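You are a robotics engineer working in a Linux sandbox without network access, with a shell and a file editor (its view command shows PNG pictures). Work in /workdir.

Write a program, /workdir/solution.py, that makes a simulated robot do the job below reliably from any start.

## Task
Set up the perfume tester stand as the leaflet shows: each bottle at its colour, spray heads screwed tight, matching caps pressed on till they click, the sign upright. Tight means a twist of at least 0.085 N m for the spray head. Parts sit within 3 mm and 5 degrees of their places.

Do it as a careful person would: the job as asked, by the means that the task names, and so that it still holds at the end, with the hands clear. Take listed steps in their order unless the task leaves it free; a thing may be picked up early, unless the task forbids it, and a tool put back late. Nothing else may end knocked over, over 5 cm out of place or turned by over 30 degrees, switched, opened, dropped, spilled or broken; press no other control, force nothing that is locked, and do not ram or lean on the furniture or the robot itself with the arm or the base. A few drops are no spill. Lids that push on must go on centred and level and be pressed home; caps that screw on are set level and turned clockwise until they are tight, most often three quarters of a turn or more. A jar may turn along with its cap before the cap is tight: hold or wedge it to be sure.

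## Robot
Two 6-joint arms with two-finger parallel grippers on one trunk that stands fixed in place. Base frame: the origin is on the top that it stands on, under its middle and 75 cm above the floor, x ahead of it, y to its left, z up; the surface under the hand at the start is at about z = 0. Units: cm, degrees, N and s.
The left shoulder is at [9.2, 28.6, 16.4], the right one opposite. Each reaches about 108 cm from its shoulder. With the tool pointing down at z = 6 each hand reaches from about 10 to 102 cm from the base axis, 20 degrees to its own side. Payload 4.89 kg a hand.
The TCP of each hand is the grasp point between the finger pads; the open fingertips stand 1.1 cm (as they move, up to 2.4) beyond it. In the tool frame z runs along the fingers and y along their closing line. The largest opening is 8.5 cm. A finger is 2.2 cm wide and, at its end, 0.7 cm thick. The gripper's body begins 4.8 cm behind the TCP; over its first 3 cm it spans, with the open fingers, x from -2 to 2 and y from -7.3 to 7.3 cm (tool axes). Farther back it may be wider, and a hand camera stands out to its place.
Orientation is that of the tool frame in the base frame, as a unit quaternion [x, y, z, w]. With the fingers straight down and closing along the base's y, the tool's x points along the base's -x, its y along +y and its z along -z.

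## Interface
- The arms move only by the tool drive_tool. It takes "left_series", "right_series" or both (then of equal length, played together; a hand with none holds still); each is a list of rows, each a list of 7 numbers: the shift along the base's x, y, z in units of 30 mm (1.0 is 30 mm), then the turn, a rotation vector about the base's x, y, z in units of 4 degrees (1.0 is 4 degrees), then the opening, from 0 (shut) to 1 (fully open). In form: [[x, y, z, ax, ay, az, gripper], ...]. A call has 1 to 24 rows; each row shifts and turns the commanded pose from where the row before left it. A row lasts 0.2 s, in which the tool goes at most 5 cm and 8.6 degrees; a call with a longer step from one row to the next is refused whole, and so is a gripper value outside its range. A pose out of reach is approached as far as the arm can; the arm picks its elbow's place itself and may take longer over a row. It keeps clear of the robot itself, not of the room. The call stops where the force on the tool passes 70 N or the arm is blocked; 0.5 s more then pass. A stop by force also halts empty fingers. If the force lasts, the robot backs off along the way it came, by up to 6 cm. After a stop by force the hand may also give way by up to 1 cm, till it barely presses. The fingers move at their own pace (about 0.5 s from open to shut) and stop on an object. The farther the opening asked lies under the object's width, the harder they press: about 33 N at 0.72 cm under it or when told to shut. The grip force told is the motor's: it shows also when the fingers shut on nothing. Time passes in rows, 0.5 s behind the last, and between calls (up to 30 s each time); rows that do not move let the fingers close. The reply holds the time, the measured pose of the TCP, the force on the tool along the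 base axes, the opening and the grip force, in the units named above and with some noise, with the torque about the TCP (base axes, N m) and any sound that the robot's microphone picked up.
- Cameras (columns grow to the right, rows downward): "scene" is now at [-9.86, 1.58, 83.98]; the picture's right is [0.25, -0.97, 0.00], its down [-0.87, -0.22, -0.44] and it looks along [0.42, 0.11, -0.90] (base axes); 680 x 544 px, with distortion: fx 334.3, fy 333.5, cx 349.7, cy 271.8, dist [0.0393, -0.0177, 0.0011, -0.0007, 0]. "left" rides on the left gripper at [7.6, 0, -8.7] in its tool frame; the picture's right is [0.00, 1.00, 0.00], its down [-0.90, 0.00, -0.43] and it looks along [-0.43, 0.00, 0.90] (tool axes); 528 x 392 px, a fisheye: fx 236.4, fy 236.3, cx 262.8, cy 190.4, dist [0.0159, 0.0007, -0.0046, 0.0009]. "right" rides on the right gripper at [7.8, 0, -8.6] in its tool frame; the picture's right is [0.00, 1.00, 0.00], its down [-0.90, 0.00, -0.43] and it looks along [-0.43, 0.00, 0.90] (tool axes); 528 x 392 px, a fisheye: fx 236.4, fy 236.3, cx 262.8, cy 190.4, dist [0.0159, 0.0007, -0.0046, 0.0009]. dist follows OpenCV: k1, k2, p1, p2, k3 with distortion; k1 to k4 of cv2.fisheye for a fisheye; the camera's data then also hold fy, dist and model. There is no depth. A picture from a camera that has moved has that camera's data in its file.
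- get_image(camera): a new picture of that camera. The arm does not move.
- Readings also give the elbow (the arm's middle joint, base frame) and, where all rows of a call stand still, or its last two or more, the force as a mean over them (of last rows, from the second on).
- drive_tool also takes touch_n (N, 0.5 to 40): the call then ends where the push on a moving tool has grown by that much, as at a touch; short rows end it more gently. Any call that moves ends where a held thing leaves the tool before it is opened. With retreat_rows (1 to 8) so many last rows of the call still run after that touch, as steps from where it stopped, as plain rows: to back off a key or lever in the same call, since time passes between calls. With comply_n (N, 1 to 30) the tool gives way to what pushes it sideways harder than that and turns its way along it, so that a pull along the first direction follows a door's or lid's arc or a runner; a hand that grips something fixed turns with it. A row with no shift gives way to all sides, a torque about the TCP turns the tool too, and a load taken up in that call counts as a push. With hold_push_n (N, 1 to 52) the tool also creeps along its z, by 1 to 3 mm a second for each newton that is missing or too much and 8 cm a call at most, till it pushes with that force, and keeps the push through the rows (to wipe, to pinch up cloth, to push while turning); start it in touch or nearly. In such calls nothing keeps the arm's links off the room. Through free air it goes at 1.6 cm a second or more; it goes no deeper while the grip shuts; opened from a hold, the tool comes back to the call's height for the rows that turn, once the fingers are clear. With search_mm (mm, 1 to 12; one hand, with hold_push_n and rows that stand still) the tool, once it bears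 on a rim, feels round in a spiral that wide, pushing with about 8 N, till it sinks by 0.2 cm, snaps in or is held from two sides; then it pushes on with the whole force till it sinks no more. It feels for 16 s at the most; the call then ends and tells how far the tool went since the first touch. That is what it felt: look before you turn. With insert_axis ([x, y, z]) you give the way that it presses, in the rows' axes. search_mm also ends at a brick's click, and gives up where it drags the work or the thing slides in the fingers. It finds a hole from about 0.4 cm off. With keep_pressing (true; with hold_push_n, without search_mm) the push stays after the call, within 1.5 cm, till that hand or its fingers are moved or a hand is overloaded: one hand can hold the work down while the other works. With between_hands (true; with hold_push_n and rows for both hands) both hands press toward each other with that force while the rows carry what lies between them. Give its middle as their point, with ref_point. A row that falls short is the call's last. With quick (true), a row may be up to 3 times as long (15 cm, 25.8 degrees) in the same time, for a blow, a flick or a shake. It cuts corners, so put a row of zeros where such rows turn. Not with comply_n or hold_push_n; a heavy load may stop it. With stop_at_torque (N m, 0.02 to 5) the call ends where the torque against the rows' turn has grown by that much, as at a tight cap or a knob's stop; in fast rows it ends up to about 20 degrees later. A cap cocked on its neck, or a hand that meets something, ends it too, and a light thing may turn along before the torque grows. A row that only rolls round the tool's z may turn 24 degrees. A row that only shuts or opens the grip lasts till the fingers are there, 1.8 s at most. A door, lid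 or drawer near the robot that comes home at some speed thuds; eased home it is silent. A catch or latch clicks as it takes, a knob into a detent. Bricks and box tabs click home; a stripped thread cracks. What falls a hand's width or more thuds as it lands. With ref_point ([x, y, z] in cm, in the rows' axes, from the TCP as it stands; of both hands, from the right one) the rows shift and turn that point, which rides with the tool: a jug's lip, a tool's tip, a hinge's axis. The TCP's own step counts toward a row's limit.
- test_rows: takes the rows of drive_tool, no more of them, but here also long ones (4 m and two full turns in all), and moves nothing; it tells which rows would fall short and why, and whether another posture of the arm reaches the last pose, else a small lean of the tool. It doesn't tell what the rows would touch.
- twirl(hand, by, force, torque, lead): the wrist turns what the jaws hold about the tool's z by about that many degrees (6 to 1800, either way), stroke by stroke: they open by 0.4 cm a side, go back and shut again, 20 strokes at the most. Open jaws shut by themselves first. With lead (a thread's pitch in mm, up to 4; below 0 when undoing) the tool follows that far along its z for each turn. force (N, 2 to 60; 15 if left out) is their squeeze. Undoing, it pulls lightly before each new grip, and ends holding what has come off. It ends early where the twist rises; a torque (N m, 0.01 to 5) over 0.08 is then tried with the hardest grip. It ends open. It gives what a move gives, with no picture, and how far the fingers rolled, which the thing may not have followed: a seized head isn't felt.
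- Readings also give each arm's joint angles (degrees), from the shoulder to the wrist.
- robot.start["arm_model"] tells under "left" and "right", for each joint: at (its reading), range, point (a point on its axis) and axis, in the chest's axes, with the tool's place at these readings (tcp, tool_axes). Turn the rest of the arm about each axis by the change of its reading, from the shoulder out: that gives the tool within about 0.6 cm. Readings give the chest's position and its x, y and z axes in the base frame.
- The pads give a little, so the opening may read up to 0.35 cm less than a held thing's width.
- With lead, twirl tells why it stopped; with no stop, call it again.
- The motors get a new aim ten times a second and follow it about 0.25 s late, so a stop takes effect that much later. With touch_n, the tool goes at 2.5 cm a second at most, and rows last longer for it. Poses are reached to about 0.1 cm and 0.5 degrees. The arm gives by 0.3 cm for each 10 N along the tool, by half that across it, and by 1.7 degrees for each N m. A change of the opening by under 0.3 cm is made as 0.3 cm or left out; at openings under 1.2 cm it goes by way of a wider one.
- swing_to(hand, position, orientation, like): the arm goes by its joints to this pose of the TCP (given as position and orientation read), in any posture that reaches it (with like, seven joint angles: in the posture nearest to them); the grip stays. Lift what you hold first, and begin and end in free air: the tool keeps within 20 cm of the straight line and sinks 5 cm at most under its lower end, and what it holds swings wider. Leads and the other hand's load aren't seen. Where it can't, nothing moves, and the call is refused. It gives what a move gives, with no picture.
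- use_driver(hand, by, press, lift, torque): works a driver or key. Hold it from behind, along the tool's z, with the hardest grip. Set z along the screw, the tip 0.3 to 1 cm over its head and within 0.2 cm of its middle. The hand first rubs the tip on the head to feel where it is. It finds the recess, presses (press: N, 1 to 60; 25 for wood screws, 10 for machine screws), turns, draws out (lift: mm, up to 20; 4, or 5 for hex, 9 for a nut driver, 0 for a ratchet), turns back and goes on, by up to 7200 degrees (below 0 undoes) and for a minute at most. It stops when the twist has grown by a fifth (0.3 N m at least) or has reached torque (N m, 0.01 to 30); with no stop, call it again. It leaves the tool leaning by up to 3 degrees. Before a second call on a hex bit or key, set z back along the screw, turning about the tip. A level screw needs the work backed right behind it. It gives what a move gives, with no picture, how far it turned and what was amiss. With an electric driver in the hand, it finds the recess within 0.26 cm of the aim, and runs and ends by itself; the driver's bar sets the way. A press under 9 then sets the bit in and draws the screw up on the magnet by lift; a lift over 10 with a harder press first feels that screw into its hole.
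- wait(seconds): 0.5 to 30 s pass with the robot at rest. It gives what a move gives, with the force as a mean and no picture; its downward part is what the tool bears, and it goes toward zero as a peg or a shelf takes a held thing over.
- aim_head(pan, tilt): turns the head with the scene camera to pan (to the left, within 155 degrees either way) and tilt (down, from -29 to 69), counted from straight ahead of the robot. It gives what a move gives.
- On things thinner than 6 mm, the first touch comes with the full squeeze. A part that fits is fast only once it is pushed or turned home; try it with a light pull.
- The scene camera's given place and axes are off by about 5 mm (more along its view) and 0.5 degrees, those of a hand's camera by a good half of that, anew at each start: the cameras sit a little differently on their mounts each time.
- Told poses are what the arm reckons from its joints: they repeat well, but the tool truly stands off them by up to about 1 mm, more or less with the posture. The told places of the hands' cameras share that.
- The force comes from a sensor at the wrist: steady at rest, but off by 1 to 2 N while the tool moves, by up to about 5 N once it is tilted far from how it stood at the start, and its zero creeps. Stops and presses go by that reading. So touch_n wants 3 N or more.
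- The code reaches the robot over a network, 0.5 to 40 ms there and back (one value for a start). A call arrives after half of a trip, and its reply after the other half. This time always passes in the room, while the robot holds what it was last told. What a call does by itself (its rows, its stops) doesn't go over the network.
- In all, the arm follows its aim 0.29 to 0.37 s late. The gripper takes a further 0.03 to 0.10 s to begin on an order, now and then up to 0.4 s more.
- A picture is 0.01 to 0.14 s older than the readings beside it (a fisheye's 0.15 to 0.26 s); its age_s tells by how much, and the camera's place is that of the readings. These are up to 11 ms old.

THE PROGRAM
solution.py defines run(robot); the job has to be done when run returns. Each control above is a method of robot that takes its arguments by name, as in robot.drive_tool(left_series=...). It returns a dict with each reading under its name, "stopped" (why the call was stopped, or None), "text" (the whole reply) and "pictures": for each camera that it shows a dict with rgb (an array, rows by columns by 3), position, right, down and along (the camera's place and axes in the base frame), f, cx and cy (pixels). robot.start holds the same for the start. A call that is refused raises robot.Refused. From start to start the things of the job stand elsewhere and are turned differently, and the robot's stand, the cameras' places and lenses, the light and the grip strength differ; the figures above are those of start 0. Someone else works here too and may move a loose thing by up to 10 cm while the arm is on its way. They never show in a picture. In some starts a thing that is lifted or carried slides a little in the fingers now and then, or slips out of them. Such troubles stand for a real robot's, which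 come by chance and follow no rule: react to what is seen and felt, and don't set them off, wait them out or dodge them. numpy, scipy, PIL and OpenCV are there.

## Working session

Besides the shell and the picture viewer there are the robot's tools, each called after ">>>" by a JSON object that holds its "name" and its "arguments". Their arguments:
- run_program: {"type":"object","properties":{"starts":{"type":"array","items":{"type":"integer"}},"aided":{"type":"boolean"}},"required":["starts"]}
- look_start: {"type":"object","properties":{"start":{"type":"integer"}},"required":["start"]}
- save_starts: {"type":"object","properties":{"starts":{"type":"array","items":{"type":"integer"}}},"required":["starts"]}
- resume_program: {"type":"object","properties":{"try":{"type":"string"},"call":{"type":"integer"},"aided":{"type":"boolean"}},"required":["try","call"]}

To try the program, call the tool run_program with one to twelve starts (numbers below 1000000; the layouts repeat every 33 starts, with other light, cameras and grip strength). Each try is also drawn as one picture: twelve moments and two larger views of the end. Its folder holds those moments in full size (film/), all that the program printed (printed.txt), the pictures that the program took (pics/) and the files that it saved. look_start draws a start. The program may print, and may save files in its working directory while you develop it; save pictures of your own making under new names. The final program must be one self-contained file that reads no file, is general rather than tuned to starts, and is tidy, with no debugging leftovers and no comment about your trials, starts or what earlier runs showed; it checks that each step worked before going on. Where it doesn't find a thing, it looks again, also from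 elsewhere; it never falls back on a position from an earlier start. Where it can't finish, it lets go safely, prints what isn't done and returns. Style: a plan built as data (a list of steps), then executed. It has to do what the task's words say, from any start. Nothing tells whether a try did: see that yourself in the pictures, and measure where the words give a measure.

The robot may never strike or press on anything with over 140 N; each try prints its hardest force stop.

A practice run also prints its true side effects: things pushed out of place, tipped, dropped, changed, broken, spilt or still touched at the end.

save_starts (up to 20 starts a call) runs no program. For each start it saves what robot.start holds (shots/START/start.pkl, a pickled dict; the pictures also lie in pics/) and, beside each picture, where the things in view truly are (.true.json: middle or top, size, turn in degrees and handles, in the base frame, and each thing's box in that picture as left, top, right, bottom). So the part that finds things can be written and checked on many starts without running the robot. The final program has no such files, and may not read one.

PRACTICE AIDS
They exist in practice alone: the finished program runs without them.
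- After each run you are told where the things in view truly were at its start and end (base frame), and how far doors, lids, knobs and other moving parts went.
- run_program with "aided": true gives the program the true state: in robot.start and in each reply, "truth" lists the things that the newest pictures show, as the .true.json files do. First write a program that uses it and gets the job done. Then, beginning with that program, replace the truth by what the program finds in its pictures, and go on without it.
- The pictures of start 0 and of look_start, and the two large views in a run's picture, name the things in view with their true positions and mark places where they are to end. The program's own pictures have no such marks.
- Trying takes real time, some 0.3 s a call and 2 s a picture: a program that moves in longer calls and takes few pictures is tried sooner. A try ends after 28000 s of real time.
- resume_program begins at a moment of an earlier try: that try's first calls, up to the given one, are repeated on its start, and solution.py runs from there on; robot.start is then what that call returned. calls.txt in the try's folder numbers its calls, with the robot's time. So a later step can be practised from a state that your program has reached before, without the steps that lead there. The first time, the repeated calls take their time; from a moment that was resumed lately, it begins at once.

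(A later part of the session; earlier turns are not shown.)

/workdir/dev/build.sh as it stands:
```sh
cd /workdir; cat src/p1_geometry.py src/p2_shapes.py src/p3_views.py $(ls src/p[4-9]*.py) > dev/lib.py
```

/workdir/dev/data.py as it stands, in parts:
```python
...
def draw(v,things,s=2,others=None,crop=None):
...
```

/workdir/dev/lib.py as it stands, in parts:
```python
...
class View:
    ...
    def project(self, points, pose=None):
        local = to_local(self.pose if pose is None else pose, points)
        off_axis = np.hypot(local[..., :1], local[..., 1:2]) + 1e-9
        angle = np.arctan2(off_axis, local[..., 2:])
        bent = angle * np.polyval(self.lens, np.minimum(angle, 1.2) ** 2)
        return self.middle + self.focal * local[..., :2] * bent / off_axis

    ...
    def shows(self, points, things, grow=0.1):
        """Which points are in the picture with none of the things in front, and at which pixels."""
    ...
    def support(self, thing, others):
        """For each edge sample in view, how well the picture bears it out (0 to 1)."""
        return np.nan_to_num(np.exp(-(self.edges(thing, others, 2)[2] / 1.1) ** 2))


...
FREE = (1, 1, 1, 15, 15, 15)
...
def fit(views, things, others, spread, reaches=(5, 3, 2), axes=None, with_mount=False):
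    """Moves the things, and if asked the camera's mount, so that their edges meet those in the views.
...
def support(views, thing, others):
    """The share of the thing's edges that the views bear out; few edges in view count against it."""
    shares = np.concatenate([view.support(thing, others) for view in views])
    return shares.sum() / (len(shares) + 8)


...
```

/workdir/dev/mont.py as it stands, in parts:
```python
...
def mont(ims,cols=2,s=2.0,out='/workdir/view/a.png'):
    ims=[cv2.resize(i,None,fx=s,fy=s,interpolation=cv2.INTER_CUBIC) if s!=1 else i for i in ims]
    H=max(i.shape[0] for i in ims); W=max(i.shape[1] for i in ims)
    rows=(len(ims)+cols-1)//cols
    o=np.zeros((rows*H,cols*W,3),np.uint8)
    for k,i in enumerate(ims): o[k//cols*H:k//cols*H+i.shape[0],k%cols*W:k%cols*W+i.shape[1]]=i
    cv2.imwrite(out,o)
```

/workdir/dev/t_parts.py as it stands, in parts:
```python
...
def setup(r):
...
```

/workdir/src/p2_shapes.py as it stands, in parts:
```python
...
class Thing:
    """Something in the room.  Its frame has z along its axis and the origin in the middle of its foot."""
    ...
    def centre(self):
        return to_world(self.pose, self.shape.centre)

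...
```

```bash
cd /workdir && cat dev/t_find.py dev/layouts.py dev/mont.py dev/base2.py | head -220; cat shots/0/pics/*left*.true.json | head -c 1500; ls shots/0 shots/0/pics
```

```text
import sys,time; sys.path.insert(0,'/workdir/dev')
from data import *; from mont import *; from lib import *
np.set_printoptions(linewidth=200,suppress=True,precision=2)
def err(t,T):
    c=[(np.linalg.norm(t.centre-Thing(k,P).centre),P) for k,cc,P in T if k==t.kind and cc==t.colour]
    if not c: return 9,0,None
    d,P=min(c,key=lambda x:x[0]); a=angle_between(t.axis,P[:3,2])
    if t.kind in FIXTURES: a=angle_between(t.pose[:3,0],P[:3,0])
    if t.kind=='bottle': a=max(a,min(angle_between(t.pose[:3,0],s*P[:3,j]) for j in (0,1) for s in (1,-1)))
    return d,a,P
if __name__=='__main__':
  for r in [RUNS[int(i)] for i in sys.argv[1:]] or RUNS:
    st,L=load(r); T=truths([l[5] for l in L]); V=views_of(L); t0=time.time()
    if not any(k=='board' for k,_,_ in T): T.append(('board',None,shift(30.5,24,0)))
    sp=Space(V[:-3],[],0.8,4); known=[]; s=r[-2:]
    for k in FIXTURES:
        F=find(sp,k,None,known); known.append(F[0]); s+=' %s %.2f/%.1f r%.2f(%.2f)'%(k,*err(F[0],T)[:2],F[0].rating,F[1].rating if len(F)>1 else 0)
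    t1=time.time()
    fit(V,known,known,SLIDING,(8,6,4,3,2,1.5),with_mount=True)
    for t in known: s+=' | %s %s r%.2f'%(t.kind,t.pose[:2,3]-err(t,T)[2][:2,3],support(V,t,known))
    print(s,V[0].hand.mount,'t %.1f %.1f'%(t1-t0,time.time()-t1))
import json,pickle,sys
def things(i):
    out={}
    for c in ['scene','left','right']:
        d=json.load(open(f'/workdir/shots/{i}/pics/000_{c}.true.json'))
        for t in d['things']:
            out[(t['name'],tuple(t['centre']))]=t
    return list(out.values())
if __name__=='__main__':
  for i in range(33):
    T=things(i)
    def f(t): return f"({t['centre'][0]:.0f},{t['centre'][1]:.0f},{t['centre'][2]:.1f}|{t['yaw']:.0f},{t['tilt']})"
    s=f"{i} S"+''.join(f(t) for t in T if t['name']=='tester stand')
    s+=' B'+''.join(t['name'][0]+f(t) for t in T if t['name'].endswith('tester') and (t['tilt']>0 or t['centre'][2]!=4.6))+f"n{sum(t['name'].endswith('tester') for t in T)}"
    s+=' C'+''.join(t['name'][0]+f(t) for t in T if t['name'].endswith('cap') and (t['tilt']>0 or t['centre'][2]!=2.7))+f"n{sum(t['name'].endswith('cap') for t in T)}"
    s+=' H'+''.join(f(t) for t in T if t['name']=='spray head' and t['tilt']>0)+f"n{sum(t['name']=='spray head' for t in T)}"
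    s+=' G'+''.join(f(t) for t in T if t['name']=='scent sign')
    s+=' L'+''.join(f(t) for t in T if 'leaflet' in t['name'])+' P'+''.join(f(t) for t in T if 'board' in t['name'])
    print(s)
  print({t['name'] for i in range(33) for t in things(i)})
import cv2,sys,numpy as np
def mont(ims,cols=2,s=2.0,out='/workdir/view/a.png'):
    ims=[cv2.resize(i,None,fx=s,fy=s,interpolation=cv2.INTER_CUBIC) if s!=1 else i for i in ims]
    H=max(i.shape[0] for i in ims); W=max(i.shape[1] for i in ims)
    rows=(len(ims)+cols-1)//cols
    o=np.zeros((rows*H,cols*W,3),np.uint8)
    for k,i in enumerate(ims): o[k//cols*H:k//cols*H+i.shape[0],k%cols*W:k%cols*W+i.shape[1]]=i
    cv2.imwrite(out,o)
import numpy as np, pickle, time
from scipy.spatial.transform import Rotation as Rot
A=np.array
def down(yaw=0,lean=0,laz=0):
    R=Rot.from_euler('z',yaw,degrees=True).as_matrix()@np.diag([-1.,1,-1])
    ax=np.array([-np.sin(np.radians(laz)),np.cos(np.radians(laz)),0])
    return Rot.from_rotvec(ax*np.radians(lean)).as_matrix()@R
def ik(h,R,p):
    s=1 if h=='left' else -1; B=A([6,42*s,16.39]); z=R[:,2]; W=p-24.2*z-B
    ph=np.arctan2(W[1],W[0])+s*np.arcsin(13.4/np.hypot(*W[:2])); n=A([-np.sin(ph),np.cos(ph),0]); e=np.cross(z,n); e/=np.linalg.norm(e)
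    return np.degrees(np.arctan2(np.cross(-e,R[:,0])@-z,-e@R[:,0]))
class Bot:
    def __init__(s,robot):
        s.r=robot; s.last=robot.start; s.grip={'left':1.0,'right':1.0}; s.log=[]; s.t0=time.time()
    def pose(s,h): return A(s.last[h+'_position'],float),Rot.from_quat(s.last[h+'_orientation']).as_matrix()
    def show(s,h,tag=''):
        r=s.last; keys={'time','stopped','text','truth','pictures','chest position','chest axes','head pan, tilt'}
        ex=[l[:110] for l in r['text'].split('\n') if not l.startswith(('left','right','time','chest','head pan'))]
        print(tag,'t',r['time'],r[h+'_position'],(Rot.from_matrix(s.pose(h)[1]@np.diag([-1.,1,-1])).as_euler('zxy',degrees=True)).round(1),'F',r[h+'_force'],'T',r[h+'_torque'],'w',r[h+'_width'],r[h+'_grip_force'],ex,'wall',round(time.time()-s.t0),[k for k in r if k not in keys and not k.startswith(('left','right'))])
    def drive(s,h,rows,**kw):
        for i in range(0,len(rows),24):
            s.last=s.r.drive_tool(**{h+'_series':[[float(x) for x in r] for r in rows[i:i+24]]},**kw)
            if s.last['stopped']: break
        return s.last
    def move(s,h,p,R=None,g=None,step=4.0,astep=7.0,still=0,**kw):
        p0,R0=s.pose(h); p=A(p,float)
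        if R is None: R=R0
        if g is not None: s.grip[h]=g
        d=p-p0; ax=np.cross(R0[:,2],R[:,2]); an=np.arctan2(np.linalg.norm(ax),R0[:,2]@R[:,2]); ax=ax/(np.linalg.norm(ax)+1e-12)*an
        a0,a1=ik(h,R0,p0),ik(h,R,p)
        if abs(a1)>174: print('LIMIT',a1)
        def at(u):
            Q=Rot.from_rotvec(ax*u).as_matrix()@R0; P=p0+d*u
            return Q@Rot.from_euler('z',ik(h,Q,P)-(a0+(a1-a0)*u),degrees=True).as_matrix()
        n=max(1,int(np.ceil(np.linalg.norm(d)/step)))
        while 1:
            Q=[at(k/n) for k in range(n+1)]; rv=[Rot.from_matrix(b@a.T).as_rotvec(degrees=True) for a,b in zip(Q,Q[1:])]
            if np.linalg.norm(rv,axis=1).max()<astep and (n>1 or abs(a1-a0)<90): break
            n+=1
        return s.drive(h,[list(d/n/3)+list(r/4)+[s.grip[h]] for r in rv]+[[0]*6+[s.grip[h]]]*still,**kw)
    def hold(s,h,n=2,g=None,**kw):
        if g is not None: s.grip[h]=g
        return s.drive(h,[[0]*6+[s.grip[h]]]*n,**kw)
    def snap(s,cam,tag='',names=()):
        r=s.r.get_image(camera=cam); s.log.append((s.last,cam,r))
        for t in r.get('truth',[]):
            if any(n in t['name'] for n in names): print('   truth',len(s.log)-1,t['name'],t['centre'],t['yaw'],t['tilt'],t['foot_top_z'])
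        return r
{"time_s": 0.0, "things": [{"name": "tester stand", "centre": [27.5, -17.6, 1.8], "size": [27.0, 11.6, 3.6], "yaw": -179.0, "tilt": 0, "foot_top_z": [0.0, 3.6], "box": [-4, -28, 95, 128]}, {"name": "pink rose tester", "centre": [28.0, 20.4, 4.6], "size": [3.6, 3.6, 7.6], "yaw": -90.0, "tilt": 0, "foot_top_z": [0.8, 8.4], "box": [124, -6, 173, 35]}, {"name": "yellow lemon tester", "centre": [28.0, 34.8, 4.6], "size": [3.6, 3.6, 7.6], "yaw": -90.0, "tilt": 0, "foot_top_z": [0.8, 8.4], "box": [218, -14, 250, 19]}, {"name": "blue ocean tester", "centre": [28.0, 13.2, 4.6], "size": [3.6, 3.6, 7.6], "yaw": -90.0, "tilt": 0, "foot_top_z": [0.8, 8.4], "box": [87, 1, 140, 46]}, {"name": "green mint tester", "centre": [28.0, 27.6, 4.6], "size": [3.6, 3.6, 7.6], "yaw": -90.0, "tilt": 0, "foot_top_z": [0.8, 8.4], "box": [167, -11, 211, 26]}, {"name": "scent sign", "centre": [40.5, 31.0, 8.3], "size": [12.0, 0.5, 15.0], "yaw": -90.0, "tilt": 4, "foot_top_z": [0.8, 15.8], "box": [141, 68, 251, 92]}, {"name": "spray head", "centre": [32.5, 44.0, 1.2], "size": [2.4, 2.4, 7.6], "yaw": -168.0, "tilt": 89, "foot_top_z": [-0.1, 2.4], "box": [271, 23, 318, 40]}, {"name": "pink tester cap", "centre": [22.9, 26.6, 2.7], "size": [3.3, 3.3, 3.8], "yaw": 102.0, "tilt": 0, "foot_top_z": [0.8, 4.6], "box": [171, -31, 204, -4]}, {"name": "spray head", "centre": [34.8, 27.6, 5.0], "size": [2.4, 2.4, 7.6], "yaw": -90.0, "tilt": 0, "foot_top_z": [1.2, 8.8], "box": [175, 34, 197, 54]}, {"name": "yellow testeshots/0:
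pics
start.pkl

shots/0/pics:
000_left.json
000_left.png
000_left.true.json
000_right.json
000_right.png
000_right.true.json
000_scene.json
000_scene.png
000_scene.true.json
```

View /workdir/start0/pics/000_scene.png

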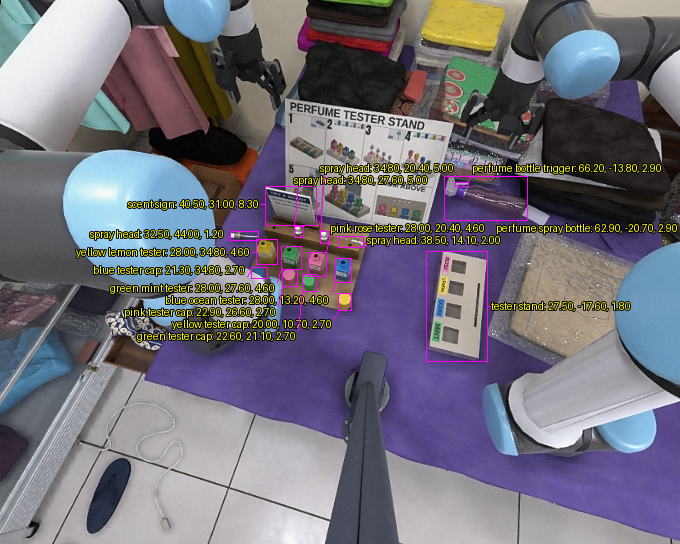

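```bash
cd /workdir && python dev/layouts.py | sed 's/ G(.*//' | cut -c1-330
```

```text
0 S(28,-18,1.8|-179,0) Bn4 Cn4 H(32,44,1.2|-168,89)(38,14,2.0|-6,89)n4
1 S(29,-10,1.8|-105,0) By(29,44,1.8|-87,90)n4 Cy(20,6,1.6|-171,90)n4 H(34,38,4.8|-101,12)(37,11,2.0|147,89)n4
2 S(30,-10,1.8|-95,0) By(26,45,1.8|-164,90)n4 Cb(21,43,1.6|18,88)n4 H(34,44,1.2|-24,89)(32,25,2.0|-6,89)(38,15,2.0|5,89)n4
3 S(29,-10,1.8|-55,0) Bn4 Cb(25,40,1.9|-107,0)n4 H(34,41,1.1|-37,83)(38,18,2.0|169,89)(38,14,2.0|169,89)n4
4 S(28,-9,1.8|-29,0) Bn4 Cy(19,7,1.9|72,0)n4 H(37,40,1.2|-108,89)(38,21,2.0|20,89)(38,9,2.0|103,89)n4
5 S(26,-12,1.8|33,0) Bn4 Cy(22,6,1.6|7,90)n4 H(31,23,2.0|5,89)(38,8,1.2|-5,89)n4
6 S(32,-10,1.8|90,0) Bn4 Cb(25,40,2.3|-10,17)n4 H(34,43,1.2|149,89)(39,19,2.0|-35,89)n4
7 S(29,-12,1.8|-159,0) By(29,45,1.8|-105,90)n4 Cn4 H(44,46,1.2|16,89)(38,15,2.0|11,89)n4
8 S(27,-12,1.8|-166,0) Bb(25,4,1.8|153,90)n4 Cn4 H(32,26,2.0|0,89)(36,1,1.2|98,89)n4
9 S(28,-13,1.8|-163,0) Bn4 Cn4 H(38,36,2.0|-2,89)(38,25,2.0|-175,89)(35,8,1.2|72,89)n4
10 S(29,-7,1.8|-82,0) By(30,45,1.8|16,90)n4 Cb(25,42,1.6|-173,90)n4 H(38,44,1.2|10,89)(37,19,2.0|171,89)(32,14,2.0|-9,89)n4
11 S(30,-14,1.8|5,0) Bb(28,8,3.8|-90,0)n4 Cn4 H(38,28,2.0|-175,89)(38,21,2.0|158,89)(38,6,1.1|-144,84)n4
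12 S(28,-11,1.8|-51,0) Bn4 Cb(21,43,1.6|-177,88)n4 H(37,40,1.2|94,89)(39,8,1.2|-104,89)n4
13 S(28,-14,1.8|22,0) By(32,44,1.8|-104,90)n4 Cb(24,42,1.6|166,88)n4 H(35,39,1.2|110,89)(32,16,2.0|6,89)n4
14 S(26,-9,1.8|47,0) Bn4 Cy(19,6,1.6|-5,90)n4 H(37,37,2.0|1,89)(38,19,2.0|162,89)(38,3,1.2|92,89)n4
15 S(26,-11,1.8|-100,0) Bn4 Cn4 H(38,41,1.0|-17,82)(37,20,2.0|5,89)(32,8,2.0|-158,89)n4
16 S(32,-7,1.8|-58,0) Bn4 Cn4 H(38,34,2.0|-178,89)(38,22,2.0|-18,89)n4
17 S(32,-8,1.8|-52,0) By(28,45,1.8|-169,90)n4 Cb(21,43,1.6|163,88)n4 H(36,40,1.2|-149,89)(36,31,5.0|146,4)(38,14,2.0|-176,89)n4
18 S(30,-14,1.8|19,0) Bb(28,4,1.8|-118,90)n4 Cn4 H(38,33,2.0|0,89)(37,20,2.0|-1,89)(38,7,1.1|-121,86)n4
19 S(24,-11,1.8|-55,0) Bb(28,5,1.8|-35,90)n4 Cn4 H(38,42,1.1|-31,83)(39,20,2.0|-41,89)(40,2,1.2|122,89)n4
20 S(26,-10,1.8|162,0) By(26,44,1.8|-159,90)n4 Cn4 H(36,36,2.0|166,89)(37,22,2.0|12,89)(36,6,1.2|89,89)n4
21 S(30,-12,1.8|-93,0) Bn4 Cn4 H(30,43,1.2|-66,89)(38,31,2.0|-15,89)(32,18,2.0|11,89)(39,14,2.0|139,89)n4
22 S(31,-10,1.8|-86,0) Bn4 Cn4 H(39,20,2.0|-159,89)(39,10,2.0|-156,89)n4
23 S(23,-10,1.8|-10,0) By(30,45,1.8|65,90)n4 Cn4 H(35,42,1.2|-67,89)(32,19,2.0|-4,89)(32,12,2.0|-21,89)n4
24 S(25,-11,1.8|155,0) Bn4 Cy(19,6,1.6|174,90)n4 H(39,18,2.0|176,89)(36,6,1.2|130,89)n4
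25 S(30,-11,1.8|49,0) Bn4 Cn4 H(36,42,1.2|103,89)(38,23,2.0|5,89)(35,4,1.2|-52,89)n4
26 S(27,-8,1.8|-90,0) Bn4 Cn4 H(37,41,1.2|82,89)(32,22,2.0|-12,89)(38,3,1.2|91,89)n4
27 S(23,-13,1.8|-148,0) Bn4 Cn4 H(38,34,2.0|-178,89)(39,15,2.0|-24,89)n4
28 S(30,-8,1.8|61,0) By(30,41,4.1|-116,16)n4 Cb(22,42,1.6|177,90)n4 H(38,43,1.2|37,89)(32,22,2.0|10,89)(37,10,1.2|-2,89)n4
29 S(26,-11,1.8|-159,0) By(26,41,4.1|-54,18)n4 Cn4 H(31,6,1.2|45,89)n4
30 S(30,-7,1.8|-100,0) Bn4 Cn4 H(30,42,1.2|-65,89)(38,16,2.0|-10,89)n4
31 S(30,-16,1.8|-3,0) Bb(30,7,3.8|0,0)n4 Cy(20,7,1.9|-12,0)n4 H(38,26,2.0|-11,89)(38,18,2.0|-3,89)(36,9,1.2|-9,89)n4
32 S(26,-9,1.8|132,0) By(32,41,4.1|-38,17)n4 Cn4 H(38,38,2.7|-172,125)(38,21,2.0|161,89)(38,14,2.0|142,89)n4
{'tester stand', 'pink rose tester', 'pink tester cap', 'scent sign', 'tester parts board', 'tester stand leaflet', 'perfume bottle trigger', 'blue tester cap', 'yellow tester cap', 'perfume spray bottle', 'spray head', 'green tester cap', 'green mint tester', 'yellow lemon tester', 'blue ocean tester'}
```

```bash
cd /workdir && sh dev/build.sh && (python dev/t_parts.py 0 1 2 3 4 5 6 > /tmp/a.txt & python dev/t_parts.py 7 8 9 10 11 12 13 > /tmp/b.txt; wait; cat /tmp/a.txt /tmp/b.txt | grep -E '!!|sign' | cut -c1-150)
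```

```text
33 sign 0.08/0.2 r0.70
34 sign 0.09/0.3 r0.66
  b 0.12/0.6 r0.52(0.22) !!1.63/90.3 r0.35(0.26) 0.13/0.6 r0.70(0.21) 0.14/1.0 r0.52(0.21)
  h !!0.22/17.4 r0.65 0.16/1.8 r0.64 0.24/3.8 r0.63 0.19/0.3 r0.63 3.23/171.1 r0.39 t 3.6 5.5
35 sign 0.13/0.2 r0.76
  h 0.10/0.7 r0.75 0.22/2.1 r0.69 0.11/3.4 r0.63 !!1.10/18.6 r0.44 43.49/154.6 r0.42 t 1.9 5.0
36 sign 0.10/0.1 r0.77
39 sign 0.23/0.2 r0.71
  c 0.17/0.6 r0.77(0.44) 0.16/1.4 r0.62(0.20) !!0.21/32.8 r0.80(0.32) 0.17/0.9 r0.78(0.36)
  h 0.17/0.6 r0.69 0.17/2.0 r0.67 !!4.46/161.6 r0.42 !!2.55/77.0 r0.36 7.11/38.0 r0.32 t 3.3 5.7
40 sign 0.19/0.2 r0.64
  b 0.13/0.5 r0.56(0.44) !!2.11/88.7 r0.38(0.22) 0.10/1.0 r0.61(0.25) 0.11/0.5 r0.62(0.39)
  h !!0.16/177.6 r0.70 0.13/1.4 r0.69 0.34/3.7 r0.64 0.36/4.1 r0.63 2.12/60.7 r0.40 t 3.4 5.2
42 sign 0.13/0.3 r0.84
  h 0.10/0.6 r0.81 0.12/1.1 r0.66 0.30/4.3 r0.62 !!0.84/5.6 r0.53 1.80/55.3 r0.34 t 2.9 5.0
43 sign 0.10/0.5 r0.75
  b 0.13/1.1 r0.59(0.47) !!1.49/2.1 r0.42(0.22) 0.14/1.0 r0.61(0.43) 0.14/1.6 r0.55(0.15)
  h 0.12/1.1 r0.73 0.19/2.6 r0.62 0.24/0.6 r0.59 !!1.24/9.3 r0.46 2.34/83.0 r0.40 t 4.2 5.1
44 sign 0.10/0.3 r0.78
  h 0.10/0.8 r0.79 !!0.37/6.5 r0.63 0.11/1.1 r0.60 !!1.05/10.0 r0.52 9.93/20.3 r0.35 t 4.1 5.1
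50 sign 0.16/0.2 r0.83
  b 0.14/0.4 r0.68(0.36) !!0.82/166.6 r0.39(0.26) 0.13/0.7 r0.70(0.23) 0.16/0.7 r0.63(0.22)
54 sign 0.16/0.5 r0.68
61 sign 0.18/0.6 r0.79
  b 0.16/0.4 r0.64(0.23) !!0.19/23.4 r0.64(0.25) 0.14/0.3 r0.68(0.22) 0.19/0.4 r0.67(0.39)
  h 0.31/1.3 r0.73 0.10/1.0 r0.72 0.28/4.8 r0.60 !!3.12/166.5 r0.38 2.90/102.4 r0.35 t 4.1 6.2
62 sign 0.19/0.4 r0.68
  b 0.11/0.5 r0.62(0.35) !!0.67/20.5 r0.47(0.22) 0.09/0.6 r0.65(0.22) 0.12/0.7 r0.58(0.20)
  h !!0.10/178.0 r0.73 0.28/3.0 r0.63 !!0.40/6.8 r0.57 !!1.76/41.5 r0.43 28.97/81.4 r0.33 t 2.1 5.8
65 sign 0.15/0.4 r0.76
  b 0.15/0.9 r0.61(0.32) !!0.19/33.8 r0.63(0.18) 0.13/0.9 r0.63(0.47) 0.13/0.7 r0.67(0.19)
```

```bash
cd /workdir && cat > dev/t_crop.py <<'EOF'
from t_parts import *
import cv2
def crops(V,things,centre,others,half=45,s=3):
    out=[]
    for v in V:
        q=v.project(centre[None])[0]
        if not v.shows(centre[None],[])[0][0] : continue
        im=draw(v,things,s,others)
        x,y=(q*s).astype(int); im=cv2.copyMakeBorder(im,half*s,half*s,half*s,half*s,cv2.BORDER_CONSTANT)
        out.append(im[y:y+2*half*s,x:x+2*half*s])
    return out
if __name__=='__main__':
    ims=[]
    for a in sys.argv[1:]:
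        i,k,c=a.split(','); T,V,known=setup(RUNS[int(i)])
        tt=[Thing(kk,P,cc) for kk,cc,P in T if kk==k and (cc or '')==c][0]
        allT=[Thing(kk,P,cc) for kk,cc,P in T if kk in('bottle','cap','head')]
        print(a,support(V[:-3],tt,known)); fit(V[:-3],[tt],known,FREE,(3,2,2)); print(support(V[:-3],tt,known))
        cs=crops(V[:-3],[tt],tt.centre,known)[:4]
        ims+=cs+[np.zeros_like(cs[0])]*(4-len(cs))
    mont(ims,4,1)
EOF
python dev/t_crop.py 1,bottle,yellow 5,bottle,yellow 7,bottle,yellow 9,bottle,yellow
```

```text
1,bottle,yellow 0.0982059251726415
0.19934701397915694
5,bottle,yellow 0.1350299867316106
0.20630792381401553
7,bottle,yellow 0.29132402572154914
0.34573068960773307
9,bottle,yellow 0.5982750845449402
0.6265846073767284
```

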